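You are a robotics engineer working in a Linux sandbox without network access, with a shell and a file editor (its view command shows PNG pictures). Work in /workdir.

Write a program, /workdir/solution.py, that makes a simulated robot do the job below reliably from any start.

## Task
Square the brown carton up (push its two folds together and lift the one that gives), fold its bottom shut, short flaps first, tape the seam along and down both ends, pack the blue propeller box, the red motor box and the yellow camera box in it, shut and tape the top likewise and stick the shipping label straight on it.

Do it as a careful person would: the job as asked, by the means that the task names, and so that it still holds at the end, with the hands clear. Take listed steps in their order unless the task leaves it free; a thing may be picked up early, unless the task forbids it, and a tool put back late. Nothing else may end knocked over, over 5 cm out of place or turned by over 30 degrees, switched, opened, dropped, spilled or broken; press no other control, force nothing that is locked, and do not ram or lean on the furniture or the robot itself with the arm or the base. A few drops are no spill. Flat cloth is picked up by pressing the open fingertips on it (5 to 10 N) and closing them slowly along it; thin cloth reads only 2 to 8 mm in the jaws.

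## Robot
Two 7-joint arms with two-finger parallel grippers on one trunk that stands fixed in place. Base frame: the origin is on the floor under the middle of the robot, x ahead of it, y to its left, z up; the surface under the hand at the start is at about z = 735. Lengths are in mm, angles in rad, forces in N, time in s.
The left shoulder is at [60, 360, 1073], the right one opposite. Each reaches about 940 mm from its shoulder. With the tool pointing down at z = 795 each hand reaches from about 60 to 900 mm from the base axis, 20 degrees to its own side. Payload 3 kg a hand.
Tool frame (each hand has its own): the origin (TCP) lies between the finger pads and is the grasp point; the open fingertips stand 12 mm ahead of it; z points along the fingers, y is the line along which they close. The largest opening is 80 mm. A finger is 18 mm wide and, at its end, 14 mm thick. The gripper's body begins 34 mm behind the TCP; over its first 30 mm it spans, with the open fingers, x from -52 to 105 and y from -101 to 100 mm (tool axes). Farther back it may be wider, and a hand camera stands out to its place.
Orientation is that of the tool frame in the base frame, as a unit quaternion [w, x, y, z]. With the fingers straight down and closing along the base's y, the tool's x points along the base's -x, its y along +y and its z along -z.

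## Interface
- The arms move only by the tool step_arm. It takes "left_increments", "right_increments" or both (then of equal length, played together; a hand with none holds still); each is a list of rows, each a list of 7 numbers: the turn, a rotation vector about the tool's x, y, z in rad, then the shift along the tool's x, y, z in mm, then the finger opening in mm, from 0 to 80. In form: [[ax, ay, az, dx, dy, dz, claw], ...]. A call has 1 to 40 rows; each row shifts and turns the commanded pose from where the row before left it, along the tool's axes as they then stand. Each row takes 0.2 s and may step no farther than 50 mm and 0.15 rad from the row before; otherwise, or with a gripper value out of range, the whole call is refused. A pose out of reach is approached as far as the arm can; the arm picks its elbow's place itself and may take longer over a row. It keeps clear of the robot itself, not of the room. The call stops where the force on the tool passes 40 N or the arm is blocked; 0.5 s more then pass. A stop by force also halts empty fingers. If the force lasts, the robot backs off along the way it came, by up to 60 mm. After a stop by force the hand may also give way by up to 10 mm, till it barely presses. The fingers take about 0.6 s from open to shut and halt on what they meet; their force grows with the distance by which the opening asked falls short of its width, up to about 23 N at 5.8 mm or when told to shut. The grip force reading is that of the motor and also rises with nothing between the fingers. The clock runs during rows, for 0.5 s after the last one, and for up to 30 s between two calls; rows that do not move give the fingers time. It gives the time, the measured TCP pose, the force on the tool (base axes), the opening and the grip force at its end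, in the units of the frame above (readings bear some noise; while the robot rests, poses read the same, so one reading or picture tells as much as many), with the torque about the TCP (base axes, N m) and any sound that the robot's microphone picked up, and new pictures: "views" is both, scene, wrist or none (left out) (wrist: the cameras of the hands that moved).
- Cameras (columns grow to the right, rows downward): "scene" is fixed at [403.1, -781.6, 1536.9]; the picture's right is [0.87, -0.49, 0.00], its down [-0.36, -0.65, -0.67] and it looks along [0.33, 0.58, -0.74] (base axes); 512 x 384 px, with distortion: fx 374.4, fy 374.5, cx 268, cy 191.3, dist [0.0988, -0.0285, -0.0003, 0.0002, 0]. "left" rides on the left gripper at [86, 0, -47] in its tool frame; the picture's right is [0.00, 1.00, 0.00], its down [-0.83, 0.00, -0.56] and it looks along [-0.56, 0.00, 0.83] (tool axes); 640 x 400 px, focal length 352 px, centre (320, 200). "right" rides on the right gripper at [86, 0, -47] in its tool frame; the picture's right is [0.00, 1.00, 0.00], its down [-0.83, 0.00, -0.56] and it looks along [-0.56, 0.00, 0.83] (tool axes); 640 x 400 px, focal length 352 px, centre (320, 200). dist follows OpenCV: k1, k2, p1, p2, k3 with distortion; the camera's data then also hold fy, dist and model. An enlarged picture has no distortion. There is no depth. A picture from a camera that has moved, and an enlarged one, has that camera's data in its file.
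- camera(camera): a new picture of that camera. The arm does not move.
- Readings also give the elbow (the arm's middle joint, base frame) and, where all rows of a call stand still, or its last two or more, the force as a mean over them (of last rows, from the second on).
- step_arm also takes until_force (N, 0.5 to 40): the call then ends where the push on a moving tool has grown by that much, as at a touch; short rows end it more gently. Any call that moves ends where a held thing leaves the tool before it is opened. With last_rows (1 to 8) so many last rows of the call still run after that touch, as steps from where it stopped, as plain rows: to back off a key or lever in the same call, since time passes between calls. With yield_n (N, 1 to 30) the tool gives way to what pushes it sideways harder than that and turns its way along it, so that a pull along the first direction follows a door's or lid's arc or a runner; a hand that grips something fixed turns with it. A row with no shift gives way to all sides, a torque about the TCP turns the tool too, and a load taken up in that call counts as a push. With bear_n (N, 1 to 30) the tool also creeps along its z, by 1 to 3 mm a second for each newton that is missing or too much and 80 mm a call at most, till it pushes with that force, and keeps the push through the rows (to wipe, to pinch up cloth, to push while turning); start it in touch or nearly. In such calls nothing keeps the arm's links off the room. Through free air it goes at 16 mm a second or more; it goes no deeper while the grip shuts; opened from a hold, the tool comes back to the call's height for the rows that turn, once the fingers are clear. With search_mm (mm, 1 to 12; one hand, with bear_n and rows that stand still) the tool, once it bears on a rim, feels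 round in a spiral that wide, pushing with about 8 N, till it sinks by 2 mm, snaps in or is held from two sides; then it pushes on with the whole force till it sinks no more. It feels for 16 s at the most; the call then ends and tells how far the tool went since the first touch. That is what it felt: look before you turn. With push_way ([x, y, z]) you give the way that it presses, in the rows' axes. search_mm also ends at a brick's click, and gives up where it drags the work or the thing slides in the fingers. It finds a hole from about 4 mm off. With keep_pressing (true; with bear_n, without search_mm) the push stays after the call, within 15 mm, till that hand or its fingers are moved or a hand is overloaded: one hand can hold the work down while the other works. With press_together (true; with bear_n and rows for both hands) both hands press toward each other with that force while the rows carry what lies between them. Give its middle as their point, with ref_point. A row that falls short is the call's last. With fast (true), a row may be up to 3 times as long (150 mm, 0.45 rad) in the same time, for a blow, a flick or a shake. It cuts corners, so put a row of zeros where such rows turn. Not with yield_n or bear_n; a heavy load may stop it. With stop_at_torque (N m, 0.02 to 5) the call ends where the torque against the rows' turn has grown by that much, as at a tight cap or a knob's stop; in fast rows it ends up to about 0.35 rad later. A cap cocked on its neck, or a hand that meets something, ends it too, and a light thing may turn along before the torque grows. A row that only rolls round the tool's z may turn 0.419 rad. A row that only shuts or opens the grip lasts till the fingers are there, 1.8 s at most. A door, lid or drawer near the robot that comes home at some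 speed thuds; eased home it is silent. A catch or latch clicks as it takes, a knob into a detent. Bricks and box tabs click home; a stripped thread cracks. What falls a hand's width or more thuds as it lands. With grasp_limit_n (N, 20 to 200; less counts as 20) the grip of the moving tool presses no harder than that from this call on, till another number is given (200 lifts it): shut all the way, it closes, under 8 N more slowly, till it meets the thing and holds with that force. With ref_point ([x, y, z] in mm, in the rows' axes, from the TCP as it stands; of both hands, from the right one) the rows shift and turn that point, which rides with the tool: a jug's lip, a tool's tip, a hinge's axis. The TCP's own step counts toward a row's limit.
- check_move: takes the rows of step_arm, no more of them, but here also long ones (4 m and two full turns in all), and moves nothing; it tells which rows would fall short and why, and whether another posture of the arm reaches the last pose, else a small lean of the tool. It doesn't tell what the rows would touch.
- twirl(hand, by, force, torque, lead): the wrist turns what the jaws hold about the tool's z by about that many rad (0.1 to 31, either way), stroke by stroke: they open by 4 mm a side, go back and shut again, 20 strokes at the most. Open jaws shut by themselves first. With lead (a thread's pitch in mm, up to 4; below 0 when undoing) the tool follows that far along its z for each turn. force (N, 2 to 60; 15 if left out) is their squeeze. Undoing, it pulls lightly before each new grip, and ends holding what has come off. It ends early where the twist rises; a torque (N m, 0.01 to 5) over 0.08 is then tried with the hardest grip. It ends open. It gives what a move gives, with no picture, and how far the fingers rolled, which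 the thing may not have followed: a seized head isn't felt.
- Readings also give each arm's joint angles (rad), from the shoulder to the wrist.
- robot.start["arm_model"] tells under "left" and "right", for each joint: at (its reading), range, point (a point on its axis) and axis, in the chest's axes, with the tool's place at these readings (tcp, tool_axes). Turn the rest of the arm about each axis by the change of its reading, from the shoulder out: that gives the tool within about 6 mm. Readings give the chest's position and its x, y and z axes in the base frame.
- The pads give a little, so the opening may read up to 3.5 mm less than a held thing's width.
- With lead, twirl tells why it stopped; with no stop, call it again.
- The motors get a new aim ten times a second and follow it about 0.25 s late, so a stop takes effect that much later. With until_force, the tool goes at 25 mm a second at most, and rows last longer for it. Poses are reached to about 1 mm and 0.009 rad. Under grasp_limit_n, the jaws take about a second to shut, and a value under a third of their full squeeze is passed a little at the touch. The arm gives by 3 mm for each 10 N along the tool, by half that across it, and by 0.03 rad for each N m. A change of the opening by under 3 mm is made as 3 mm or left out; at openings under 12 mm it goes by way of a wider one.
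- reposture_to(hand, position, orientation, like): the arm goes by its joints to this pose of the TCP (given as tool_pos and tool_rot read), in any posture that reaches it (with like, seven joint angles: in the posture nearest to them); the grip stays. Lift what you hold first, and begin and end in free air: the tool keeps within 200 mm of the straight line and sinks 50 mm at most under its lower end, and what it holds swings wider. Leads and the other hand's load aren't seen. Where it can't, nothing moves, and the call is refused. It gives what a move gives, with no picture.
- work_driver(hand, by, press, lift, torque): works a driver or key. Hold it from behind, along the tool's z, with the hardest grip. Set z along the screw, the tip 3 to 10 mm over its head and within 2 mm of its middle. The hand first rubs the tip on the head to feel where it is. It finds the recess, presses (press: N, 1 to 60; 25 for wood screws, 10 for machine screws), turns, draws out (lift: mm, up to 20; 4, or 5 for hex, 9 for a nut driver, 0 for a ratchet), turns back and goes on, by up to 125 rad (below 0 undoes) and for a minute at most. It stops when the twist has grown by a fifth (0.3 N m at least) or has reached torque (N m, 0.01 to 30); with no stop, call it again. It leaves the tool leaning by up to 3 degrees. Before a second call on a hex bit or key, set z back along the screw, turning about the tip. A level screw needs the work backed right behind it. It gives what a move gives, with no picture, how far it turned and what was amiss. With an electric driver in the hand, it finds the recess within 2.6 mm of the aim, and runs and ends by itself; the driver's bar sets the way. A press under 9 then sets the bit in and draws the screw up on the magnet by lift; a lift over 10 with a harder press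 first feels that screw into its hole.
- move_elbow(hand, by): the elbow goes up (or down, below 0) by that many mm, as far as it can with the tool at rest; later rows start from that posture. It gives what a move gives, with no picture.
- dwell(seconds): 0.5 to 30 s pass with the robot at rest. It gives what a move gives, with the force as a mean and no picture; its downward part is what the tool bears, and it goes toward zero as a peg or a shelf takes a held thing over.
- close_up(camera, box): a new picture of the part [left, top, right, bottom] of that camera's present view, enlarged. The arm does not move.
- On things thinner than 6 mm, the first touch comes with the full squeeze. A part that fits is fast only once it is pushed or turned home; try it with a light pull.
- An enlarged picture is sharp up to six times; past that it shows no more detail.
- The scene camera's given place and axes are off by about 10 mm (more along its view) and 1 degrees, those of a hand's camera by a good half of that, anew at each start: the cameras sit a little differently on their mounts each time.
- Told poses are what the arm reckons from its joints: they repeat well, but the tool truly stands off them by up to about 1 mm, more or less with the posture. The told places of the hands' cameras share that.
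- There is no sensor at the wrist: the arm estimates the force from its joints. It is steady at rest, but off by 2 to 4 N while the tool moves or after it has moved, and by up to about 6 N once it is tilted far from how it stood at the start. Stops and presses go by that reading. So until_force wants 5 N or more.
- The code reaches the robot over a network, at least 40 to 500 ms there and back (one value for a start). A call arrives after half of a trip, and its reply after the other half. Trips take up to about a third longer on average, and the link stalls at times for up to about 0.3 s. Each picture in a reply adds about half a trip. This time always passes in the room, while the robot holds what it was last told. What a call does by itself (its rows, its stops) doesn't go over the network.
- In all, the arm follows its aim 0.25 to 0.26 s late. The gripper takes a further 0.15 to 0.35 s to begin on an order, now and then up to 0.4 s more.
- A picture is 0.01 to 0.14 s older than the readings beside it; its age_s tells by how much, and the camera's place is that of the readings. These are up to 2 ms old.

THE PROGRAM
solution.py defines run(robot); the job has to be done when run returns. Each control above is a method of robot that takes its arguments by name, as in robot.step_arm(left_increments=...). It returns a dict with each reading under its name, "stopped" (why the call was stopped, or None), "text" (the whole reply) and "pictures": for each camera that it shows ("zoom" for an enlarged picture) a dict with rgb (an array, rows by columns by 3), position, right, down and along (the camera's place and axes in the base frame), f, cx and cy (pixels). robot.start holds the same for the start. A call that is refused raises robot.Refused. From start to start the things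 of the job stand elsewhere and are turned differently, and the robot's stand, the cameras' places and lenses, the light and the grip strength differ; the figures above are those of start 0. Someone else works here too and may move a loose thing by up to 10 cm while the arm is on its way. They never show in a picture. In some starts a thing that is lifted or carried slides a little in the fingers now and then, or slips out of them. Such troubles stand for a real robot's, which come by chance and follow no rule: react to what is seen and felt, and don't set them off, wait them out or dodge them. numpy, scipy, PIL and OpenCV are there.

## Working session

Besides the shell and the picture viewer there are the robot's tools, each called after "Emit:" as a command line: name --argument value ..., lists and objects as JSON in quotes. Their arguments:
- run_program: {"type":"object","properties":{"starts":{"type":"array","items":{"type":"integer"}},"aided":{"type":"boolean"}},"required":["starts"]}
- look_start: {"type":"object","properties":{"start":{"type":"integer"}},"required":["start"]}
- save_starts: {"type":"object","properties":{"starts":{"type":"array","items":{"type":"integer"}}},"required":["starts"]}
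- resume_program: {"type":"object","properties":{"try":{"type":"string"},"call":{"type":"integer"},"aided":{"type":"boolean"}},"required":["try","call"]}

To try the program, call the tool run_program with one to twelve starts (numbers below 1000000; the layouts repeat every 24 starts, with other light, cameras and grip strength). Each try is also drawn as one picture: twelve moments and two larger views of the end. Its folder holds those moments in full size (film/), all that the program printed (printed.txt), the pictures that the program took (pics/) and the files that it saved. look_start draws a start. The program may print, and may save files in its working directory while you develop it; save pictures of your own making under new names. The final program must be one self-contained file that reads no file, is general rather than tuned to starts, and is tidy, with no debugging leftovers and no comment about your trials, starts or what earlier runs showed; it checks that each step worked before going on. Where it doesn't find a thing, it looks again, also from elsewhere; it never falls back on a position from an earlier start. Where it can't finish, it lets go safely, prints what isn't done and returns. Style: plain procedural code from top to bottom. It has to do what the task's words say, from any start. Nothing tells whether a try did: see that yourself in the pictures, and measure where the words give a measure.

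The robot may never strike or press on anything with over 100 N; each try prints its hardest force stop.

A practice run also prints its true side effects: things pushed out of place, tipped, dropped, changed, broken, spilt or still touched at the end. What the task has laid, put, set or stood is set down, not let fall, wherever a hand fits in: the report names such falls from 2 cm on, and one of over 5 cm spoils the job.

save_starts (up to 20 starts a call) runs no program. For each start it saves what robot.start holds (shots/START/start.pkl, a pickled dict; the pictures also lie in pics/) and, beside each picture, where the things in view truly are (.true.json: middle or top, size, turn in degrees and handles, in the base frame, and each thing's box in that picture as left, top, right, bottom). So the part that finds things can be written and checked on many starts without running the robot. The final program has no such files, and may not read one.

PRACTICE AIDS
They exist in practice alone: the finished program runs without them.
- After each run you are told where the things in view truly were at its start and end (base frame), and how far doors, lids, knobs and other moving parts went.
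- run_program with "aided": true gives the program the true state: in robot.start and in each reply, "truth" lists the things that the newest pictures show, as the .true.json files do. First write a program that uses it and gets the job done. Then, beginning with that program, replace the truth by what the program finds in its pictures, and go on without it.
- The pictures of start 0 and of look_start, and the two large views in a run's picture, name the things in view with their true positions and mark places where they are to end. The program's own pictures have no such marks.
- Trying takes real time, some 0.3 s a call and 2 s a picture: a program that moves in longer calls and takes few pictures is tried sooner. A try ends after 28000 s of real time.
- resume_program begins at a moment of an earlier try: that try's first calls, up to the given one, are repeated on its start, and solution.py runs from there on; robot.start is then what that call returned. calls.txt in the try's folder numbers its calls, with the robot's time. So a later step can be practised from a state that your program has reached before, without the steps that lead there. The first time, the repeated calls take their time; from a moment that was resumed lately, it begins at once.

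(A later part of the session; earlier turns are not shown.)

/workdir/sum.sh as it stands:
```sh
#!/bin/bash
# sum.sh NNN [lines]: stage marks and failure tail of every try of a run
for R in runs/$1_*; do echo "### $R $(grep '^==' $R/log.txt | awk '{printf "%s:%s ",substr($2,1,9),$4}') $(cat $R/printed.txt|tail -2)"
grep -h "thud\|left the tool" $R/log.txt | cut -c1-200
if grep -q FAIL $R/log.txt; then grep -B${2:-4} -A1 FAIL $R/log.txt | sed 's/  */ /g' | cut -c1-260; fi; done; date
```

```bash
cd /workdir; ./sum.sh 098 8 | grep -v "g1[2-6] r(.*g1[2-6] stopped"
```

```text
### runs/098_start26 survey:10 clear_the:31 square_ca:57 fold_bott:90 tape_bott:136 open_top:173 pack_boxe:229 fold_top:264 tape_top:313 stick_lab:348 hands_cle:350  
### runs/098_start27 survey:10 clear_the:37 square_ca:84 fold_bott:120  
 confirm False
#142 r(699,-610,999) e(0,0,0) F(0,0,1) g80 
#144 r(823,-627,838) e(-1,0,-1) F(0,0,1) g80 
 confirm False
#146 r(700,-610,1000) e(0,0,0) F(1,1,2) g80 
#148 r(822,-627,839) e(0,0,0) F(-1,0,2) g80 
 confirm False
#150 r(699,-611,1000) e(0,0,1) F(0,0,1) g80 
FAIL Trouble('the tape gun could not be picked up') [('tape_bottom', 1658), ('tape', 1361), ('take_gun', 1252)]
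 q [ 0.69 0.56 0.06 1.64 -0.04 0.94 0.71] [ 0.11 0.46 -0.56 1.76 0.44 0.84 -0.65]
### runs/098_start28 survey:10 clear_the:24 square_ca:49 fold_bott:82 tape_bott:128 open_top:161 pack_boxe:226 fold_top:263 tape_top:311 stick_lab:345 hands_cle:347  
#168 l(644,306,792) e(0,-1,0) F(0,1,-1) g0 stopped in row 2 (left hand): the held thing left the tool; the commanded pose is now the  
### runs/098_start29 survey:10 clear_the:43 square_ca:72 fold_bott:106  
#115 r(629,-652,999) e(-1,0,0) F(0,0,0) g80 
#117 r(753,-672,839) e(0,1,0) F(2,2,-1) g80 
 confirm True
#119 r(754,-672,804) e(0,1,0) F(0,2,-1) g60 
#120 r(753,-672,764) e(-1,1,0) F(1,1,2) g60 
#121 r(753,-672,764) e(0,1,0) F(1,1,3) g22 M-0.06 gf32 
#122 r(754,-673,808) e(0,0,-1) F(1,2,-4) g22 M-0.02 gf31 
#123 r(738,-338,993) e(-16,-219,-62) F(-3,4,-2) g0 stopped in row 13 (left hand): the force on the tool passed its limit at 40 N (the reading 
FAIL Blocked('a hand ran into something') [('tape_bottom', 1658), ('tape', 1362), ('tape_seam', 1280), ('go', 151), ('move', 145)]
 q [ 0.8 0.68 0.04 1.42 -0.03 1.04 1.1 ] [ 0.01 0.68 -0.3 1.46 1.13 1.59 0.21]
### runs/098_start30 survey:10 clear_the:38 square_ca:69 fold_bott:104 tape_bott:153 open_top:189 pack_boxe:244 fold_top:280 tape_top:329 stick_lab:370 hands_cle:372  
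### runs/098_start31 survey:10 clear_the:38 square_ca:66 fold_bott:99 tape_bott:147 open_top:182 pack_boxe:239 fold_top:274 tape_top:320 stick_lab:355 hands_cle:357  
### runs/098_start32 survey:10 clear_the:12 square_ca:38 fold_bott:71 tape_bott:117 open_top:152 pack_boxe:205 fold_top:242 tape_top:289 stick_lab:324 hands_cle:326  
### runs/098_start33 survey:10 clear_the:24 square_ca:49 fold_bott:84 tape_bott:134 open_top:166 pack_boxe:221 fold_top:257 tape_top:304 stick_lab:337 hands_cle:339  
### runs/098_start34 survey:10 clear_the:36 square_ca:61 fold_bott:97 tape_bott:145 open_top:181  
#325 l(581,-133,835) e(2,1,35) F(0,0,3) g44 stopped in row 18 (left hand): the force on the tool changed by as much as was asked; the 
#326 l(578,-133,984) e(-1,1,-1) F(0,0,0) g44 
#327 l(671,372,806) e(2,0,-1) F(0,2,0) g44 
#328 l(669,371,807) e(0,0,0) F(0,1,1) g44 
#329 l(668,371,768) e(-1,0,0) F(0,1,3) g44 
#330 l(668,371,768) e(-1,0,0) F(0,1,3) g60 
#331 l(669,372,798) e(0,0,0) F(-1,1,1) g60 
#332 l(669,372,857) e(0,1,0) F(1,1,1) g60 
FAIL Trouble('the yellow box could not be packed') [('pack_boxes', 1504), ('pack', 1498)]
 q [-0.01 0.67 -0. 1.61 -0. 1.24 -0.02] [-2.1 0.63 1.96 2.2 -0.61 1.28 0.13]
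### runs/098_start36 survey:10 clear_the:50 square_ca:76 fold_bott:109 tape_bott:157 open_top:192 pack_boxe:248 fold_top:285 tape_top:332 stick_lab:371 hands_cle:373  
### runs/098_start38 survey:10 clear_the:30 square_ca:55 fold_bott:89 tape_bott:136 open_top:168 pack_boxe:252 fold_top:288 tape_top:335 stick_lab:369 hands_cle:372  
#178 l(726,348,968) e(76,456,3) F(2,0,-1) g0 stopped in row 5 (left hand): the held thing left the tool; the commanded pose is now the  heard: thud
### runs/098_start39 survey:10 clear_the:40 square_ca:66 fold_bott:99 tape_bott:148 open_top:184 pack_boxe:238 fold_top:273 tape_top:324 stick_lab:356 hands_cle:359  
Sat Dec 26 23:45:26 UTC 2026
```

```bash
cd /workdir; ls; wc -l src/*.py; cat f.sh; cat build.sh; cat sum.sh; ls runs | tail -15
```

```text
__pycache__
base.py
build.sh
data
ev.py
f.sh
kin.py
last.sh
lay.py
lays.py
mont.py
new_cal.py
off.py
pics
rect.py
runs
shots
solution.py
src
start0
sub.py
sum.sh
t.py
t1.py
t_cal.py
t_label.py
t_place.py
terse.sh
v
  258 src/1core.py
  138 src/2see.py
  278 src/3find.py
  258 src/4boxes.py
  190 src/5carton.py
  264 src/6seal.py
  140 src/7pack.py
  111 src/8label.py
   97 src/9run.py
  157 src/dev.py
 1891 total
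f () 
{ 
    awk -v a=$2 -v b=$3 '/^#/{n=substr($1,2)+0} n>=a&&n<=b' runs/$1/log.txt | sed 's/  */ /g' | cut -c1-${4:-150}
}
#!/bin/bash
# build.sh [devrun.py]: final = src/[1-9]*.py ; dev = final + dev.py + run override on stdin
cd /workdir; cat src/[1-9]*.py > solution.py
if [ "$1" = dev ]; then cat src/dev.py - >> solution.py; fi
python3 -m py_compile solution.py
#!/bin/bash
# sum.sh NNN [lines]: stage marks and failure tail of every try of a run
for R in runs/$1_*; do echo "### $R $(grep '^==' $R/log.txt | awk '{printf "%s:%s ",substr($2,1,9),$4}') $(cat $R/printed.txt|tail -2)"
grep -h "thud\|left the tool" $R/log.txt | cut -c1-200
if grep -q FAIL $R/log.txt; then grep -B${2:-4} -A1 FAIL $R/log.txt | sed 's/  */ /g' | cut -c1-260; fi; done; date
096_start35
096_start37
097_start35
098_start26
098_start27
098_start28
098_start29
098_start30
098_start31
098_start32
098_start33
098_start34
098_start36
098_start38
098_start39
```

```bash
cd /workdir; cat src/1core.py src/2see.py
```

```text
"""Erect a carton, pack three boxes in it, tape it shut and label it.

Lengths are in mm and angles in degrees. A pose is (position, rotation matrix), and a waypoint
is a pose with an optional finger opening. A place on the table is (x, y, yaw).
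"""
from contextlib import suppress
from types import SimpleNamespace

import cv2
import numpy as np
from scipy.optimize import least_squares
from scipy.spatial.transform import Rotation

X, Y, Z = np.eye(3)
HANDS = ('left', 'right')
SHOULDER = {'left': np.array([60., 360., 1073.]), 'right': np.array([60., -360., 1073.])}
TABLE = 735.
SAFE = 1090.            # a fingertip at this height clears everything on the table

S = SimpleNamespace()   # the robot, its last readings and what is known of the scene


class Trouble(Exception):
    """A step did not work."""


class OutOfReach(Trouble):
    """An arm could not follow its path."""


class Blocked(Trouble):
    """A move ran into something."""


class Slipped(Trouble):
    """What a hand held has left it."""


# ---------------------------------------------------------------- geometry

def vec(*values):
    return np.array(values, float)


def unit(v):
    return np.asarray(v, float) / np.linalg.norm(v)


def sin(angle):
    return np.sin(np.radians(angle))


def cos(angle):
    return np.cos(np.radians(angle))


def wrap(angle, period=360):
    return (angle + period / 2) % period - period / 2


def bearing(v):
    return np.degrees(np.arctan2(v[1], v[0]))


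def rot(axis, angle):
    return Rotation.from_rotvec(unit(axis) * np.radians(angle)).as_matrix()


def frame(z, x):
    """The tool's orientation with its fingers along z and its camera side toward x."""
    z = unit(z)
    x = unit(x - z * (x @ z))
    return np.column_stack([x, np.cross(z, x), z])


DOWN = frame(-Z, -X)


def pointing(azimuth, pitch, roll=0):
    """The hand points toward the azimuth and down by the pitch; unrolled, its camera is on top."""
    return rot(Z, azimuth) @ rot(Y, pitch) @ rot(X, roll) @ frame(X, Z)


def axes(place, z=TABLE):
    """The origin, forward axis and left axis of a place."""
    return vec(place[0], place[1], z), rot(Z, place[2]) @ X, rot(Z, place[2]) @ Y


def shifted(waypoint, by):
    return (waypoint[0] + by, *waypoint[1:])


def back_off(waypoint, distance):
    return shifted(waypoint, -waypoint[1][:, 2] * distance)


def touching(point, normal, R):
    """The waypoint at which the shut fingertips just touch a surface, their middle over this point."""
    return point + normal * (np.abs(normal @ R) @ vec(9, 14, 0)) - R[:, 2] * 12, R, 0


# ---------------------------------------------------------------- motion

def pose(hand):
    w, x, y, z = S.now[hand + '_tool_rot']
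    return vec(*S.now[hand + '_tool_pos']), Rotation.from_quat([x, y, z, w]).as_matrix()


def force(hand):
    return vec(*S.now[hand + '_contact_force'])


def width(hand):
    return S.now[hand + '_grip_width']


def move(step=45, turn=8, **options):
    """Take the hands named in the options through their waypoints, side by side."""
    paths = {hand: options.pop(hand) for hand in HANDS if hand in options}
    rows = {hand: [] for hand in paths}
    for i in range(max(map(len, paths.values()))):
        goals = {hand: path[min(i, len(path) - 1)] for hand, path in paths.items()}
        turns = {hand: Rotation.from_matrix(S.aim[hand][1].T @ goals[hand][1]).as_rotvec() for hand in paths}
        count = int(np.ceil(max(max(np.linalg.norm(goals[hand][0] - S.aim[hand][0]) / step,
                                    np.degrees(np.linalg.norm(turns[hand])) / turn, 1) for hand in paths)))
        for hand, goal in goals.items():
            p, R = S.aim[hand]
            if len(goal) > 2:
                S.claw[hand] = goal[2]
            for k in range(count):
                now = R @ Rotation.from_rotvec(turns[hand] * k / count).as_matrix()
                row = [*turns[hand] / count, *now.T @ (goal[0] - p) / count, S.claw[hand]]
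                rows[hand].append([float(v) for v in row])
            S.aim[hand] = goal[:2]
    for i in range(0, max(map(len, rows.values())), 40):
        S.now = S.robot.step_arm(**{hand + '_increments': r[i:i + 40] for hand, r in rows.items()}, **options)
        if S.now['stopped'] or 'short' in S.now['text']:
            for hand in paths:
                S.aim[hand] = pose(hand)
            if 'left the tool' in S.now['text']:
                raise Slipped('a thing slipped out of the fingers')
            if 'until_force' in options and S.now['stopped']:
                return True
            if S.now['stopped']:
                raise Blocked('a hand ran into something')
            raise OutOfReach('a pose is out of reach')
    return False


def go(hand, *waypoints, **options):
    return move(**{hand: waypoints}, **options)


def grip(hand, opening, **options):
    """Set the fingers, give them time, and tell how wide they stand."""
    go(hand, *[(*S.aim[hand], opening)] * 3, **options)
    return width(hand)


def lean_and_spin(R):
    """Split an orientation into a lean from straight down and a spin about the vertical."""
    axis = np.cross(-Z, R[:, 2])
    lean = axis / max(np.linalg.norm(axis), 1e-9) * np.arccos(np.clip(-R[2, 2], -1, 1))
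    return lean, bearing(Rotation.from_rotvec(-lean).as_matrix() @ R @ DOWN.T @ X)


def swing(hand, start, goal):
    """Waypoints from one pose to another that turn the wrist the way its last joint allows."""
    side = 1 if hand == 'left' else -1
    ends = []
    for p, R in (start[:2], goal[:2]):
        lean, spin = lean_and_spin(R)
        middle = bearing(p - 207 * R[:, 2] - SHOULDER[hand]) - 45 * side
        ends.append(vec(*p, *lean, middle + wrap(spin - middle)))
    change = ends[1] - ends[0]
    count = int(max(abs(change[6]) / 24, np.linalg.norm(change[3:6]) / .4)) + 1
    steps = [ends[0] + change * k / count for k in range(1, count + 1)]
    return [(s[:3], Rotation.from_rotvec(s[3:6]).as_matrix() @ rot(Z, s[6]) @ DOWN, *goal[2:]) for s in steps]


def route(hand, goal, over):
    """Waypoints up to the height 'over', across and down to the goal."""
    p, R = S.aim[hand]
    up, across = (vec(*p[:2], max(p[2], over)), R), (vec(*goal[0][:2], max(goal[0][2], over)), *goal[1:])
    return [up, *swing(hand, up, across), goal]


# Joint angles near which the left arm has room for each way of holding the hand, and the right arm leaves room for it.
POSTURES = {'down': [.4, .4, 0, 1.9, 0, 1, .6], 'level': [.9, .8, 0, 2.1, -2.3, 1.4, -.2],
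            'edgewise': [.1, .1, .1, 2.3, -1.8, .4, .4], 'across': [.6, .7, -.1, 1.7, 1.4, .9, 1],
            'across, rolled': [.9, .5, -.3, 1.9, 1.9, .7, -2.1], 'right elbow out': [0, .8, .45, 1.1, -.45, 1.35, -.7]}
REST = {'left': (vec(420, 300, SAFE), DOWN, 80), 'right': (vec(520, -520, SAFE), DOWN, 80)}


def reposture(goal, like, hand='left'):
    """Rise to the goal's height and take an arm there by its joints; if there is no way, try poses near by."""
    p, R = S.aim[hand]
    start = vec(*p[:2], max(p[2], goal[0][2]))
    x, y, z, w = Rotation.from_matrix(goal[1]).as_quat()
    for share, aside in ((0, (0, 0, 0)), (0, (35, 0, 25)), (.5, (35, 0, 25)), (1, (0, 0, 60)), (1, (70, 0, 90))):
        with suppress(OutOfReach, S.robot.Refused):
            go(hand, (start + (goal[0] + aside - start) * share, R, *goal[2:]))
            S.now = S.robot.reposture_to(hand=hand, position=[float(v) for v in goal[0] + aside],
                                         orientation=[float(v) for v in (w, x, y, z)], like=[float(v) for v in like])
            S.aim[hand] = pose(hand)
            if S.now['stopped']:
                raise Blocked('a hand ran into something')
            return go(hand, goal) if any(aside) else None
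    go(hand, *swing(hand, S.aim[hand], goal))


def unwound(hand):
    """The joint angles that undo a shoulder which has turned the long way round, or None if it has not."""
    q = S.now[hand + '_joint angles']
    if q[1] < 0 and abs(q[0]) > 1.7:
        return [q[0] - np.pi * np.sign(q[0]), -q[1], q[2] - np.pi * np.sign(q[2]), *q[3:]]


def arrive(hand, goal, over):
    """Finish a hand's journey, if it has not come to its goal or has come there with its shoulder wound up."""
    like = unwound(hand)
    if like:
        go(hand, *route(hand, REST[hand][:2], over))
        reposture((vec(*goal[0][:2], max(goal[0][2], over) + 45), *goal[1:]), like, hand)
    p, R = pose(hand)
    turned = np.degrees(Rotation.from_matrix(R.T @ goal[1]).magnitude())
    if np.linalg.norm(p - goal[0]) > 1.6 or turned > 2:
        S.aim[hand] = p, R
        go(hand, *route(hand, goal, over) if np.linalg.norm((p - goal[0])[:2]) > 10 or turned > 6 else [goal])


def travel(over=SAFE, **goals):
    """Bring hands through free air to their goals: together, or in turn if they hinder each other."""
    routes = {hand: route(hand, goal, over) for hand, goal in goals.items()}
    longest = max(map(len, routes.values()))
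    with suppress(OutOfReach):
        move(**{hand: r[:-1] + r[-2:-1] * (longest - len(r)) + r[-1:] for hand, r in routes.items()})
    try:
        for hand in goals:
            arrive(hand, goals[hand], over)
    except OutOfReach:
        if len(goals) == 1:
            raise
        for hand in reversed(goals):
            arrive(hand, goals[hand], over)


def rest(*hands):
    travel(**{hand: REST[hand] for hand in hands})


def begin(robot):
    S.robot, S.now = robot, robot.start
    S.gun_home, S.erect, S.carrying = None, False, False
    S.aim = {hand: pose(hand) for hand in HANDS}
    S.claw = {hand: 80 for hand in HANDS}
    S.mount = {hand: np.zeros(6) for hand in HANDS}


# ---------------------------------------------------------------- pictures

def photograph(hand):
    picture = S.robot.camera(camera=hand)['pictures'][hand]
    return dict(picture, hand=hand, opening=width(hand))


def camera(picture, mount=None):
    """The place and axes of the camera, corrected for how it sits on its mount."""
    mount = S.mount[picture['hand']] if mount is None else mount
    R = np.column_stack([picture['right'], picture['down'], picture['along']])
    return picture['position'] + R @ mount[:3], R @ Rotation.from_rotvec(np.radians(mount[3:])).as_matrix()


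def project(picture, points):
    """Pixel columns and rows of points in the base frame."""
    p, R = camera(picture)
    q = (points - p) @ R
    return q[..., :2] / np.maximum(q[..., 2:], 1e-3) * picture['f'] + vec(picture['cx'] - .5, picture['cy'] - .5)


def on_plane(picture, pixels, z, mount=None):
    """The points at height z that these pixels show."""
    p, R = camera(picture, mount)
    flat = (pixels - vec(picture['cx'] - .5, picture['cy'] - .5)) / picture['f']
    rays = np.concatenate([flat, np.ones_like(flat[..., :1])], -1) @ R.T
    return p + rays * ((z - p[2]) / rays[..., 2:])


def sample(image, pixels):
    """Values of an image between its pixels."""
    flat = pixels.reshape(-1, 2).astype(np.float32)
    padded = np.concatenate([flat, np.zeros((-len(flat) % 1000, 2), np.float32)]).reshape(-1, 1000, 2)
    values = cv2.remap(image, padded, None, cv2.INTER_LINEAR, borderMode=cv2.BORDER_REPLICATE)
    return values.reshape(-1, *image.shape[2:])[:len(flat)].reshape(*pixels.shape[:-1], *image.shape[2:])


def in_view(picture, pixels):
    """Which pixels lie in the picture and are not covered by the camera's own fingers."""
    u, v = pixels[..., 0], pixels[..., 1]
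    rows, columns = picture['rgb'].shape[:2]
    aside = np.abs(u - picture['cx']) - 3.6 * picture['opening'] / 2
    finger = (v > 280) & (aside > -25) & (aside < 90 + (v - 280))
    return (u > 2) & (v > 2) & (u < columns - 3) & (v < rows - 3) & ~finger


def grid(xs, ys, z):
    return np.stack(np.broadcast_arrays(xs[:, None], ys[None, :], z), -1)


def fingertip_marks(pictures):
    """The row of each open fingertip's top edge and the column of its inner side; it is dark in every view."""
    light = np.log(np.max([cv2.GaussianBlur(p['rgb'].astype(np.float32).max(2), (0, 0), .8) for p in pictures], 0) + 20)
    marks, middle = [], light.shape[1] // 2
    for side in (-1, 1):
        half = light[240:, middle:] if side > 0 else light[240:, middle - 1::-1]
        dark = (half < (np.percentile(half, 4) + np.median(half[:, :80])) / 2).astype(np.uint8)
        _, patches, stats, _ = cv2.connectedComponentsWithStats(cv2.morphologyEx(dark, cv2.MORPH_OPEN, np.ones((9, 9))))
        pad = patches == 1 + np.argmax(stats[1:, cv2.CC_STAT_AREA])
        top = np.argmax(pad.sum(1) > 15)
        inner = np.argmax(pad[top:top + 45].sum(0) > 5)
        fall = np.maximum(-np.diff(half[top - 4:top + 5, inner + 16:inner + 36].mean(1)), 1e-6) ** 2
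        marks += [240 + top + np.average(np.arange(-3., 5), weights=fall), middle - .5 + side * inner]
    return vec(*marks)


# Those marks in the camera's axes.
FINGERTIPS = np.array([(-46, 32.5, 92), (-40, 38, 99.2), (46, 32.5, 92), (40, 38, 99.2)])


def table_matches(pictures):
    """For pairs of pictures, the pixels at which both show the same spots of the table's grain.

    With each spot goes a matrix that weighs an error by how well the grain pins it down in that direction.
    """
    size, half, search = 1.25, 14, 14
    floor = grid(np.arange(S.edge, S.edge + 430, size), np.arange(-880, S.end, size), TABLE)
    local = (floor - axes(S.carton)[0]) @ rot(Z, S.carton[2]) + Y * 85
    bare = (np.abs(local[..., 0]) > 150) | (np.abs(local[..., 1]) > 215)
    maps = []
    for picture in pictures:
        pixels = project(picture, floor)
        grey = np.log(sample(cv2.GaussianBlur(picture['rgb'].astype(np.float32).mean(2), (0, 0), .7), pixels) + 20)
        shown = in_view(picture, pixels).astype(np.uint8)
        seen = cv2.erode(shown * bare, np.ones((2 * half + 1,) * 2), borderValue=0)
        inside = cv2.erode(shown, np.ones((2 * (half + search) + 1,) * 2), borderValue=0)
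        maps.append((cv2.GaussianBlur(grey, (0, 0), .8) - cv2.GaussianBlur(grey, (0, 0), 4), seen, inside))
    pairs = []
    for i, j in zip(*np.triu_indices(len(pictures), 1)):
        (a, seen, _), (b, _, inside) = maps[i], maps[j]
        corners = cv2.goodFeaturesToTrack(np.clip(a, -.03, .03), 250, .002, 12, mask=seen & inside, blockSize=15)
        spots, weights = [], []
        for c, r in [] if corners is None else corners[:, 0].astype(int):
            reach = half + search
            match = cv2.matchTemplate(b[r - reach:r + reach + 1, c - reach:c + reach + 1],
                                      a[r - half:r + half + 1, c - half:c + half + 1], cv2.TM_CCOEFF_NORMED)
            m, n = np.unravel_index(match.argmax(), match.shape)
            if match.max() > .6 and 0 < min(m, n) and max(m, n) < 2 * search:
                top = match[m - 1:m + 2, n - 1:n + 2].astype(float)
                skew = np.diff(np.diff(top[::2, ::2], axis=0))[0, 0] / 4
                curve = -np.array([[np.diff(top[:, 1], 2)[0], skew], [skew, np.diff(top[1], 2)[0]]])
                sharpness, ways = np.linalg.eigh(curve)
                if sharpness[0] > 0:
                    peak = np.linalg.solve(curve, vec(top[2, 1] - top[0, 1], top[1, 2] - top[1, 0]) / 2)
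                    spots.append([floor[r, c], floor[r, c] + size * vec(*vec(m, n) - search + peak, 0)])
                    weights.append(np.sqrt(sharpness / sharpness[1])[:, None] * ways.T)
        if spots:
            ends = [(pictures[k], project(pictures[k], np.array(spots)[:, end])) for end, k in enumerate((i, j))]
            pairs.append((ends, np.array(weights)))
    return pairs


def calibrate(views):
    """Find how the cameras sit on their mounts, from their own fingertips and from the table's grain."""
    pairs = table_matches(views['left'] + views['right'])
    marks = {hand: fingertip_marks(views[hand]) for hand in HANDS}

    def misfit(mounts):
        mount = dict(zip(HANDS, mounts.reshape(2, 6)))
        gaps = []
        for ends, weights in pairs:
            first, second = (on_plane(p, pixels, TABLE, mount[p['hand']])[:, :2] for p, pixels in ends)
            gaps.append(np.einsum('nij,nj->ni', weights, first - second))
        for hand, m in mount.items():
            p, q = views[hand][0], (FINGERTIPS - m[:3]) @ Rotation.from_rotvec(np.radians(m[3:])).as_matrix()
            pixels = q[:, :2] / q[:, 2:] * p['f'] + vec(p['cx'] - .5, p['cy'] - .5)
            off = pixels[(0, 1, 2, 3), (1, 0, 1, 0)] - marks[hand]
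            gaps += [np.outer([off[0] + off[2], 2 * off[1], 2 * off[3], 3 * (off[0] - off[2])], (.06, 0))]
        return np.concatenate(gaps)

    mounts = np.zeros(12)
    for scale in (8, 5, 3, 2, 1.5, 1, 1, .7, .7):
        weights = 1 / (1 + np.sum(misfit(mounts) ** 2, 1, keepdims=True) / scale ** 2)
        weights[-8:] *= 40
        mounts = least_squares(lambda m: np.append(misfit(m) * weights, m * np.tile([.2] * 3 + [2] * 3, 2)),
                               mounts, max_nfev=3).x
    S.mount = dict(zip(HANDS, mounts.reshape(2, 6)))
```

```bash
cd /workdir; cat src/3find.py
```

```text
# ---------------------------------------------------------------- finding things

def shades(picture):
    return np.log(picture['rgb'].astype(np.float32) + 20)


def colour_mask(picture, colour):
    red, green, blue = cv2.split(cv2.GaussianBlur(shades(picture), (0, 0), 1))
    mask = {'blue': (blue - red > .2) & (blue - green > .08),
            'red': (red - green > .4) & (red - green > 2.2 * (green - blue)),
            'yellow': (green - blue > .5) & (green - blue > 2.6 * (red - green)),
            'white': (red - blue < .16) & (blue > np.percentile(red, 90) - .3)}[colour]
    return mask.astype(np.uint8)


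def blobs(picture, mask, z):
    """Outlines of a mask's patches, largest first, with their middles and areas at height z."""
    mask = cv2.morphologyEx(mask, cv2.MORPH_CLOSE, np.ones((5, 5)))
    found = []
    for contour in cv2.findContours(mask, cv2.RETR_EXTERNAL, cv2.CHAIN_APPROX_SIMPLE)[0]:
        hull = cv2.convexHull(contour)[:, 0]
        if cv2.contourArea(contour) > 60:
            points = on_plane(picture, hull.astype(float), z)[:, :2].astype(np.float32)
            found.append((hull, vec(*cv2.minAreaRect(points)[0]), cv2.contourArea(points)))
    return sorted(found, key=lambda blob: -blob[2])


def filled(picture, hulls):
    image = np.zeros(picture['rgb'].shape[:2], np.float32)
    for hull in hulls:
        cv2.fillConvexPoly(image, hull, 1)
    return image


def overlap(picture, patch, place, *parts):
    """How well a patch of the picture agrees with the outline of a model's parts at a place, from 0 to 1."""
    corners = [project(picture, placed(place[None], np.array([edge[0] for edge in part]))[0]) for part in parts]
    model = filled(picture, [cv2.convexHull(c.round().astype(np.int32)) for c in corners])
    seen = in_view(picture, np.dstack(np.indices(patch.shape)[::-1]))
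    return (model * patch)[seen].sum() / (np.maximum(model, patch)[seen].sum() + 1)


def loop(points):
    return [(vec(*a), vec(*b)) for a, b in zip(points, [*points[1:], points[0]])]


def rectangle(x0, x1, y0, y1, z):
    return loop([(x0, y0, z), (x1, y0, z), (x1, y1, z), (x0, y1, z)])


def cuboid(x0, x1, y0, y1, z0, z1):
    """The edges of a block; each names the outward normals of the faces that it bounds."""
    edges = rectangle(x0, x1, y0, y1, z1)
    normals = [-Y, X, Y, -X]
    for k, (a, b) in enumerate(rectangle(x0, x1, y0, y1, z0)):
        edges += [(a, b, normals[k]), (a, a + Z * (z1 - z0), normals[k], normals[k - 1])]
    return edges


def placed(places, points):
    """Points of a model at each of the places."""
    c, s = cos(places[:, 2:]), sin(places[:, 2:])
    x, y, z = points.T
    return np.stack(np.broadcast_arrays(places[:, :1] + c * x - s * y, places[:, 1:2] + s * x + c * y, z), -1)


def fit(picture, image, edges, guess, span, turn, contrast=.2, unseen=0):
    """The place near the guess where a model's edges best match an image's, and the share that match.

    An edge out of view is rated 'unseen', on a scale from 0 for no match to 1 for a perfect one.
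    """
    starts = np.array([edge[0] for edge in edges])
    ends = np.array([edge[1] for edge in edges])
    lengths = np.linalg.norm(ends - starts, axis=1)
    counts = np.ceil(lengths * 110 / lengths.sum()).astype(int)
    which = np.repeat(np.arange(len(edges)), counts)
    along = np.concatenate([(np.arange(n) + .5) / n for n in counts])[:, None]
    points = starts[which] * (1 - along) + ends[which] * along
    ahead = points + (ends - starts)[which] / lengths[which, None]
    faces = np.array([[*edge[2:], Z, Z][:2] if len(edge) != 3 else [edge[2]] * 2 for edge in edges])[which]
    eye = camera(picture)[0]
    pixel = np.linalg.norm(placed(vec(*guess)[None], points)[0].mean(0) - eye) / picture['f']
    radius = np.linalg.norm(points[:, :2], axis=1).max()

    def rate(places, slopes):
        world = placed(places, points)
        pixels = project(picture, world)
        run = project(picture, placed(places, ahead)) - pixels
        run /= np.linalg.norm(run, axis=-1, keepdims=True) + 1e-9
        gx, gy = (sample(slope, pixels).reshape(*pixels.shape[:2], -1) for slope in slopes)
        across = np.sqrt(np.mean((gy * run[..., :1] - gx * run[..., 1:]) ** 2, -1))
        lengthwise = np.sqrt(np.mean((gx * run[..., :1] + gy * run[..., 1:]) ** 2, -1))
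        normals = [placed(places * Z, faces[:, k]) for k in (0, 1)]
        facing = np.maximum(*[((eye - world) * n).sum(-1) for n in normals]) > 0
        match = across / (across + contrast) - .6 * lengthwise / (lengthwise + contrast)
        match = np.where(in_view(picture, pixels), match, unseen) * facing
        return match.sum(1) / facing.sum(1), (match > .25).sum(1) / facing.sum(1)

    def lattice(reach, step):
        return np.arange(-np.ceil(reach / step), np.ceil(reach / step) + 1) * step

    step = max(span / 14, 2 * pixel)
    offsets = np.meshgrid(lattice(span, step), lattice(span, step), lattice(turn, np.degrees(1.5 * step / radius)))
    best = (guess + np.stack(offsets, -1).reshape(-1, 3))[:, None]
    around = np.stack(np.meshgrid(*[[0, -1, 1]] * 3), -1).reshape(-1, 3) * vec(1, 1, np.degrees(1 / radius))
    while step > pixel / 8:
        blur = max(.6 * step / pixel, 1)
        smooth = cv2.GaussianBlur(image, (0, 0), blur)
        slopes = [cv2.Sobel(smooth, -1, *order) * blur * .31 for order in ((1, 0), (0, 1))]
        if best.shape[1] == 1:
            batches = np.array_split(best[:, 0], len(best) // 2000 + 1)
            scores = np.concatenate([rate(batch, slopes)[0] for batch in batches])
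            best = best[np.argsort(-scores)[:40], 0]
        step /= 2
        for _ in range(2):
            tries = best[:, None] + around * step
            scores = rate(tries.reshape(-1, 3), slopes)[0].reshape(len(best), -1)
            best = tries[np.arange(len(best)), scores.argmax(1)]
        best = best[np.argsort(-scores.max(1))[:max(len(best) // 2, 3)]]
    return best[0], rate(best[:1], slopes)[1][0]


def table_rim(picture, points):
    """How far the light falls across each of the rows of points, in the median."""
    pixels = project(picture, points)
    light = np.where(in_view(picture, pixels), sample(shades(picture)[..., 0], pixels), np.nan)
    return np.median(np.nan_to_num(light[:-8] - light[8:]), axis=1)


def find_table(from_above, from_front):
    """The x of the table's front edge and the y of its left end."""
    xs, ys = np.arange(from_above['position'][0], 350, -1.), np.arange(200, 600.)
    edge = xs[4 + table_rim(from_above, grid(xs, np.arange(-50, 280, 5.), TABLE)).argmax()]
    fall = table_rim(from_front, grid(np.arange(edge + 20, edge + 230, 5.), ys, TABLE).swapaxes(0, 1))
    return edge, ys[4 + np.argmax(fall > .7 * fall.max())]


BOXES = {'blue': (140, 40, 30), 'red': (85, 45, 35), 'yellow': (60, 45, 35)}


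def find_box(picture, colour):
    """The place of a box on the table and its length, width and height as it lies."""
    a, b, c = BOXES[colour]
    for hull, middle, area in blobs(picture, colour_mask(picture, colour), TABLE + c / 2):
        whole = in_view(picture, hull).all()
        on_table = middle[0] > S.edge - 20 and -330 < middle[1] < S.end + 10
        if on_table and .6 * b * (c if whole else a) < area < 4 * a * b:
            patch, results = filled(picture, [hull]), []
            image, span = np.dstack([shades(picture), patch]), 14 if whole else 14 + a / 4
            for size in ((a, b, c), (a, c, b), (b, c, a)):
                edges = cuboid(-size[0] / 2, size[0] / 2, -size[1] / 2, size[1] / 2, TABLE, TABLE + size[2])
                place = fit(picture, image, edges, vec(*middle, 0), span, 90, unseen=.3)[0]
                results.append((overlap(picture, patch, place, edges), place, size))
                if results[0][0] > .88:
                    break
            agreement, place, size = max(results, key=lambda result: result[0] + .06 * (result[2][2] == c))
            if agreement > .75:
                return place, size


HANDLE = cuboid(-152.5, -26, -27, -8, 749.5, 778.5)
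HUB = loop([(34 + 36 * cos(a), 10.5 + 36 * sin(a), 790) for a in range(0, 360, 20)])


def find_gun(picture):
    """The place of the tape gun, from its red handle and hub."""
    red = blobs(picture, colour_mask(picture, 'red'), 780)
    parts = [(hull, middle) for hull, middle, area in red if middle[1] < -170 and area > 1200][:2]
    if len(parts) == 2:
        lengths = [max(cv2.minAreaRect(on_plane(picture, p[0] * 1., 780)[:, :2].astype(np.float32))[1]) for p in parts]
        hub, handle = (parts[k][1] for k in np.argsort(lengths))
        yaw = bearing(hub - handle) - 12
        guess = vec(*hub - rot(Z, yaw)[:2, :2] @ vec(34, 10.5), yaw)
        place, share = fit(picture, filled(picture, [part[0] for part in parts]), HANDLE + HUB, guess, 20, 12)
        if share > .45:
            return place


def confirm_gun(picture):
    """Whether a picture from close by shows the tape gun where it was seen before."""
    parts = [blob[0] for blob in blobs(picture, colour_mask(picture, 'red'), 780) if blob[2] > 300]
    patch = filled(picture, parts)
    place = fit(picture, patch, HANDLE + HUB, S.gun, 10, 4, unseen=.3)[0]
    return overlap(picture, patch, place, HANDLE, HUB) > .7 and np.linalg.norm(place[:2] - S.gun[:2]) < 9


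LABEL = rectangle(-57, 57, -38, 38, 810)


def find_label(picture):
    """The place of the label on its feeder; its forward axis points from the free end to the feeder."""
    for hull, middle, area in blobs(picture, colour_mask(picture, 'white'), 810):
        if S.edge + 80 < middle[0] < S.edge + 520 and -250 < middle[1] < S.end and 4000 < area < 13000:
            place, share = fit(picture, shades(picture), LABEL, vec(*middle, 0), 25, 60, contrast=.4)
            if share > .6:
                return place


# The flat carton, about the middle of its lower long wall: bottom flaps toward -x, left fold at +y.
FLAT = (loop([(-133, 117, 742.5), (133, 117, 742.5), (133, -48, 748.5), (137, -48, 749), (137, -287, 749),
              (-137, -287, 749), (-137, -48, 749), (-133, -48, 748.5)])
        + [(vec(s * 51, -48, 747), vec(s * 133, -48, 747)) for s in (-1, 1)])
# The squared carton on its side, in the same axes.
ROOF = rectangle(-136, 136, -120, 120, 911)
BOTTOM, TOP = 924, 840      # the height of the shut face when the bottom is up and when the top is up


def racked(edges, top):
    """The short flaps lock the carton 2.3 degrees short of square; turning it over mirrors the slant."""
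    slant = .04 if top == BOTTOM else -.04
    return [(*(end + X * end[1] * slant for end in edge[:2]), *edge[2:]) for edge in edges]


def shut_edges(top):
    walls = cuboid(-123, 123, -88, 88, TABLE, top - 4)[4:]
    return racked(rectangle(-120, 120, -87.5, 87.5, top) + walls + [(vec(-118, 0, top), vec(118, 0, top))], top)


def standing_edges(top, spread, short_flaps_up=False):
    """The carton on end with its upper long flaps open, spread outward by an angle."""
    hinge, out, up = top - 1, 86.5 + 86 * sin(spread), top - 1 + 86 * cos(spread)
    edges = cuboid(-123, 123, -88, 88, TABLE, hinge - 2)[4:]
    for s in (-1, 1):
        edges += loop([(-118, s * 86.5, hinge), (-118, s * out, up), (118, s * out, up), (118, s * 86.5, hinge)])[:3]
        if short_flaps_up:
            edges += loop([(s * 121.5, y, top + z) for y, z in ((-83, -1), (-83, 81), (83, 81), (83, -1))])[:3]
        else:
            edges += [(vec(s * 122, -85, hinge - 2), vec(s * 122, 85, hinge - 2))]
    return racked(edges, top)


SPREAD = 49     # how far the long top flaps lean outward during packing
OPEN = standing_edges(TOP, SPREAD, True)


def find_carton(picture, edges, guess, span=40, turn=12, least=.45):
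    place, share = fit(picture, shades(picture), edges, guess, span, turn)
    if share > least:
        return place


def find_rack(picture, roof):
    """How many mm the lying carton's roof stands to the left of its floor, from the slant of its mouth."""
    middle, ahead, left = axes(roof, 910)
    light, racks = shades(picture).mean(2), np.arange(-40, 40, .5)
    down, across = np.linspace(.08, .92, 60)[:, None, None], np.arange(113, 131, .5)[:, None]

    def sharpness(rack, side):
        points = middle - ahead * 133 + left * side * across - (Z * 173 + left * rack) * down
        return np.sum(np.diff(sample(light, project(picture, points)).mean(0)) ** 2)

    return racks[np.argmax([sharpness(rack, -1) * sharpness(rack, 1) for rack in racks])]


def viewpoint(target, distance, spin=0, lean=0):
    """The pose from which a hand's camera sees the target a little above the middle of its picture."""
    R = rot(Z, spin) @ rot(Y, -lean) @ DOWN
    return target - R @ (vec(86, 0, -47) + distance * vec(-.49, 0, .87)), R, 80


def around(target, distance, spins=(0, -35, 35), lean=0):
    """Viewpoints on a target from several sides, and then from higher up."""
    return [viewpoint(target, distance * far, spin, lean) for far in (1, 1.3) for spin in spins]


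def seek(hand, what, finder, views, here=False):
    """Look for a thing from one viewpoint after another, if so asked beginning where the hand is."""
    for view in [None] * here + views:
        if view is not None:
            try:
                travel(over=min(SAFE, max(view[0][2], S.clear)), **{hand: view})
            except OutOfReach:
                pass
        found = finder(photograph(hand))
        if found is not None:
            return found
    raise Trouble(what + ' was not found')
```

```bash
cd /workdir; cat src/4boxes.py
```

```text
# ---------------------------------------------------------------- survey

def survey():
    """Calibrate the cameras, find everything and choose where to work."""
    views = [((vec(400, 150, 1190), rot(Y, -8) @ DOWN), (vec(400, -430, 1190), rot(Y, -8) @ DOWN)),
             ((vec(620, 260, 1080), rot(Z, -90) @ DOWN), (vec(620, -440, 1080), rot(Z, 90) @ DOWN)),
             ((vec(620, 100, 1000), rot(Z, 45) @ DOWN), (vec(620, -340, 1000), rot(Z, -45) @ DOWN))]
    pictures = {hand: [] for hand in HANDS}
    for left, right in views:
        travel(over=0, left=left, right=right)
        for hand in HANDS:
            pictures[hand].append(photograph(hand))
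    S.clear = 900

    def first(hand, what, finder, y):
        for picture in pictures[hand]:
            found = finder(picture)
            if found is not None:
                return found
        return seek(hand, what, finder, around(vec(S.edge + 220, y, TABLE), 420))

    S.edge, S.end = find_table(pictures['left'][1], pictures['left'][0])
    guess = vec(S.edge + 190, -170, 0)
    S.carton = find_carton(pictures['right'][0], FLAT, guess, 150, 40, least=-1)
    calibrate(pictures)
    S.carton = first('right', 'the carton', lambda p: find_carton(p, FLAT, guess, 150, 40), -250)
    calibrate(pictures)     # the second round finds more of the grain
    S.edge, S.end = find_table(pictures['left'][1], pictures['left'][0])
    S.boxes = {colour: first('left', f'the {colour} box', lambda p: find_box(p, colour), 120) for colour in BOXES}
    S.label = first('left', 'the label', find_label, 120)
    S.gun = first('right', 'the tape gun', find_gun, -560)
    roll = placed(S.gun[None], vec(35, 10, 0)[None])[0, 0]
    S.lying = vec(S.edge + 85, max(-135, roll[1] + 378), 0)
    S.standing = taping_place()
    S.upright = vec(min(S.standing[0] - 6, max(S.edge + 85, 630)), -120, -24)
    S.parking = max(S.lying[1] + 215, S.standing[1] + 225)


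# ---------------------------------------------------------------- handling the boxes

# How each box is held for packing: the hand's lean, and how far from the box's middle it grips.
HOLDS = {'blue': (14, 11), 'red': (10, -22), 'yellow': (22, 10)}


def hand_points(opening):
    """Points on the outside of the fingers, the gripper's body and its camera, in tool axes."""
    half = opening / 2
    finger = (half, 12), (half + 14, 12), (half + 26, -8)
    points = [(x, s * y, z) for x in (-10, 10) for s in (-1, 1) for y, z in finger]
    points += [(x, y, z) for x in (-19, 19) for y in np.linspace(-102, 102, 9) for z in (-34, -100)]
    points += [(x, y, z) for x in (-52, 80, 115) for y in (-17, 17) for z in (-45, -85)]
    return np.array(points + [(50 * cos(a), 50 * sin(a), z) for a in range(0, 360, 45) for z in (-112, -160, -200)])


def gap(points, solids):
    """The least distance from points to solids, each a place, half a length, half a width and a top."""
    least = np.inf
    for place, length, breadth, top in solids:
        local = (points - vec(*place[:2], top)) @ rot(Z, place[2])
        outside = np.stack([np.abs(local[..., 0]) - length, np.abs(local[..., 1]) - breadth, local[..., 2]], -1)
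        distances = np.linalg.norm(np.maximum(outside, 0), axis=-1) + np.minimum(outside.max(-1), 0)
        least = np.minimum(least, distances.min(-1))
    return least


def feeder():
    return vec(*placed(S.label[None], vec(14, 0, 0)[None])[0, 0, :2], S.label[2]), 73, 60, 812


def obstacles(but, packing):
    """What stands around a box: the feeder, the other boxes and, at packing time, the open carton."""
    solids = [feeder()] + [(place, size[0] / 2, size[1] / 2, TABLE + size[2])
                           for colour, (place, size) in S.boxes.items() if colour != but]
    if S.erect or packing:
        carton = S.carton if S.erect else S.upright
        solids += [(carton, 125, 158, 900), (carton, 125, 88, 925)]
    return solids


def reach(hand, p, R):
    """How far the wrist is from the shoulder, measured level."""
    return np.linalg.norm((p - 207 * R[:, 2] - SHOULDER[hand])[:2])


def comfort(p, R, opening, solids):
    """How well the left hand fits among solids and reaches a pose; None if it does not."""
    room, far = gap(p + hand_points(opening) @ R.T, solids), reach('left', p, R)
    twist = wrap(lean_and_spin(R)[1] - bearing(p - SHOULDER['left']) + 45)
    if room > 4 and far < 775 and abs(twist) < 135:
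        return min(room, 14) - abs(twist) / 20 - max(far - 740, 0) / 3


def best_grasp(colour, place, size, packing):
    """The roomiest way for the left hand to take a box, or None: a waypoint, and the tilt and offset of the hold."""
    ways = [HOLDS[colour]] if packing else [(tilt, share * (size[0] / 2 - 18))
                                            for tilt in (0, 10, -10, 20, -20) for share in (0, -.7, .7)]
    solids, opening, options = obstacles(colour, packing), min(size[1] + 20, 80), []
    for yaw in (place[2], place[2] + 180):
        for tilt, offset in ways:
            for roll in (0, -6, 6, -12, 12):
                R = rot(Z, yaw) @ rot(X, roll) @ rot(Y, tilt) @ DOWN
                p = vec(*place[:2], TABLE + size[2] - 3) + rot(Z, yaw) @ X * offset
                score = comfort(p, R, opening, solids)
                if score is not None:
                    cost = abs(roll) + (abs(tilt) + abs(offset)) / 4 * (not packing)
                    options.append((score - cost, (p, R, opening), (tilt, offset)))
    return max(options, key=lambda option: option[0])[1:] if options else None


def held_at(place, z, hold):
    """The pose that brings the held box level to a place, its top at height z."""
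    tilt, offset = hold
    return vec(*place[:2], z - 3) + rot(Z, place[2]) @ X * offset, rot(Z, place[2]) @ rot(Y, tilt) @ DOWN


def look_for_box(colour, here=False):
    """Look where the box was last, and then over the rest of the table."""
    last = vec(*S.boxes[colour][0][:2], TABLE)
    views = [viewpoint(last, 330), viewpoint(last, 430, -35), viewpoint(last, 430, 35)]
    views += [viewpoint(vec(S.edge + 130, y, TABLE), 460, spin) for y, spin in ((220, 0), (60, -90), (-80, -45))]
    S.boxes[colour] = seek('left', f'the {colour} box', lambda p: find_box(p, colour), views, here)


def take_box(colour, packing):
    """Pick a box up with the left hand and tell how it is held; None if there is no way to take it so."""
    for attempt in range(6):
        place, size = S.boxes[colour]
        grasp = best_grasp(colour, place, size, packing)
        if grasp is None:
            return None
        travel(over=S.clear, left=shifted(grasp[0], Z * 50))
        look_for_box(colour, here=True)
        if np.linalg.norm(S.boxes[colour][0][:2] - place[:2]) > 15:
            continue
        grasp = best_grasp(colour, *S.boxes[colour], packing)
        if grasp is None:
            return None
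        above = shifted(grasp[0], Z * 40)
        near = np.linalg.norm(above[0] - S.aim['left'][0]) < 25 and np.trace(above[1].T @ S.aim['left'][1]) > 2.95
        travel(over=0 if near else S.clear, left=above)
        if not go('left', grasp[0], step=12, until_force=12) and holds(grip('left', 0), colour):
            go('left', shifted(S.aim['left'], Z * 30), step=15)
            if holds(width('left'), colour):
                return grasp[1]
        let_go(colour)
    raise Trouble(f'the {colour} box could not be picked up')


def holds(opening, colour):
    return abs(opening + 1 - S.boxes[colour][1][1]) < 5


def let_go(colour):
    grip('left', min(S.boxes[colour][1][1] + 14, 80))
    go('left', shifted(S.aim['left'], Z * 30), step=12)
    go('left', shifted(S.aim['left'], Z * 60))


def set_down(colour, spot, hold):
    """Stand the held box on the table and see where it has come to lie."""
    size = S.boxes[colour][1]
    goal = held_at(spot, TABLE + size[2], hold)
    travel(over=S.clear if S.erect else 865, left=shifted(goal, Z * 40))
    go('left', shifted(goal, Z * .5), step=8, until_force=12)
    S.boxes[colour] = (spot, size)
    let_go(colour)
    look_for_box(colour, here=True)


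def find_fallen(colour):
    """Find a box again that has slipped out of the fingers."""
    S.boxes[colour] = (vec(*pose('left')[0][:2], 0), S.boxes[colour][1])
    grip('left', 80)
    look_for_box(colour)


def outline(place, size):
    points = grid(np.linspace(-.5, .5, 7) * size[0], np.linspace(-.5, .5, 3) * size[1], TABLE)
    return placed(place[None], points.reshape(-1, 3))[0]


def clear_of_the_work(place, size):
    return outline(place, size)[:, 1].min() > S.parking


def out_of_the_way(colour, place, size):
    return (S.erect or clear_of_the_work(place, size)) and best_grasp(colour, place, size, True) is not None


def parking_spot(colour, hold):
    """A free place for the held box; if there is a choice, one from where it can be taken for packing."""
    place, size = S.boxes[colour]
    solids, spots = obstacles(colour, False), []
    for x in np.arange(S.edge + 35, S.edge + 300, 15):
        for y in np.arange(S.parking + 25, S.end - 30, 15):
            for yaw in (0, -90, 90, 180):
                spot = vec(x, y, yaw)
                points = outline(spot, size)
                room = min(gap(points, solids) - 30, points[:, 0].min() - S.edge - 12, S.end - 12 - points[:, 1].max())
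                free = room > -20 and points[:, 0].min() > S.edge + 8 and points[:, 1].max() < S.end - 8
                score = comfort(*held_at(spot, TABLE + size[2], hold), size[1] + 14, solids) if free else None
                if score is not None and clear_of_the_work(spot, size):
                    distance = np.linalg.norm(vec(x, y) - place[:2])
                    spots.append((min(room, 20) + min(room, 0) + score / 2 + min(y, 260) / 8 - distance / 40, spot))
    spots = [spot for _, spot in sorted(spots, key=lambda s: -s[0])] + [place]
    return next((spot for spot in spots if out_of_the_way(colour, spot, size)), spots[0])


def nudge(colour):
    """Press the shut fingertips on a box that the hand cannot get round, and draw it to where it can."""
    look_for_box(colour)
    (place, size), solids, options = S.boxes[colour], obstacles(colour, False), []
    top = vec(*place[:2], TABLE + size[2])
    outward = np.cross(Z, unit((top - SHOULDER['left']) * (1, 1, 0)))
    for way in [rot(Z, angle) @ X * length for angle in range(0, 360, 30) for length in (40, 70, 100)]:
        path = np.vstack([outline(place + way * share, size) for share in (.3, .6, 1)])
        if (gap(path, solids) > 3 and path[:, 0].min() > S.edge + 10 and path[:, 1].max() < S.end - 10
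                and best_grasp(colour, place + way * .7, size, False)):
            for R in [rot(outward, -lean) @ rot(Z, spin) @ DOWN for spin in range(-180, 180, 15) for lean in (0, 12)]:
                p = touching(top - unit(way) * 6, Z, R)[0] - Z * 5
                scores = [comfort(p + way * share, R, 0, solids) for share in (0, .5, 1)]
                if None not in scores:
                    score = min(scores) + min(gap(path, solids), 15) - np.linalg.norm(way) / 10
                    options.append((score, (p, R, 0), way))
    if not options:
        raise Trouble(f'the {colour} box is out of reach')
    _, pressing, way = max(options, key=lambda option: option[0])
    travel(over=S.clear, left=shifted(pressing, Z * 25))
    go('left', pressing, shifted(pressing, way), shifted(pressing, way + Z * 25), step=7)
    look_for_box(colour)


def put_aside(colour):
    """Move a box to where it is clear of the work and easy to take."""
    for attempt in range(7):
        if out_of_the_way(colour, *S.boxes[colour]):
            return
        try:
            hold = take_box(colour, False)
            if hold is None:
                nudge(colour)
                continue
            set_down(colour, parking_spot(colour, hold), hold)
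            if clear_of_the_work(*S.boxes[colour]):
                return
        except Slipped:
            find_fallen(colour)
    raise Trouble(f'the {colour} box could not be put aside')


def clear_the_table():
    """Put the boxes aside, from the left on; one that is hemmed in waits for its neighbours to go."""
    rest('right')
    done = []
    while waiting := [c for c, box in S.boxes.items() if c not in done and not out_of_the_way(c, *box)]:
        done.append(max(waiting, key=lambda c: (best_grasp(c, *S.boxes[c], False) is not None, S.boxes[c][0][1])))
        put_aside(done[-1])
```

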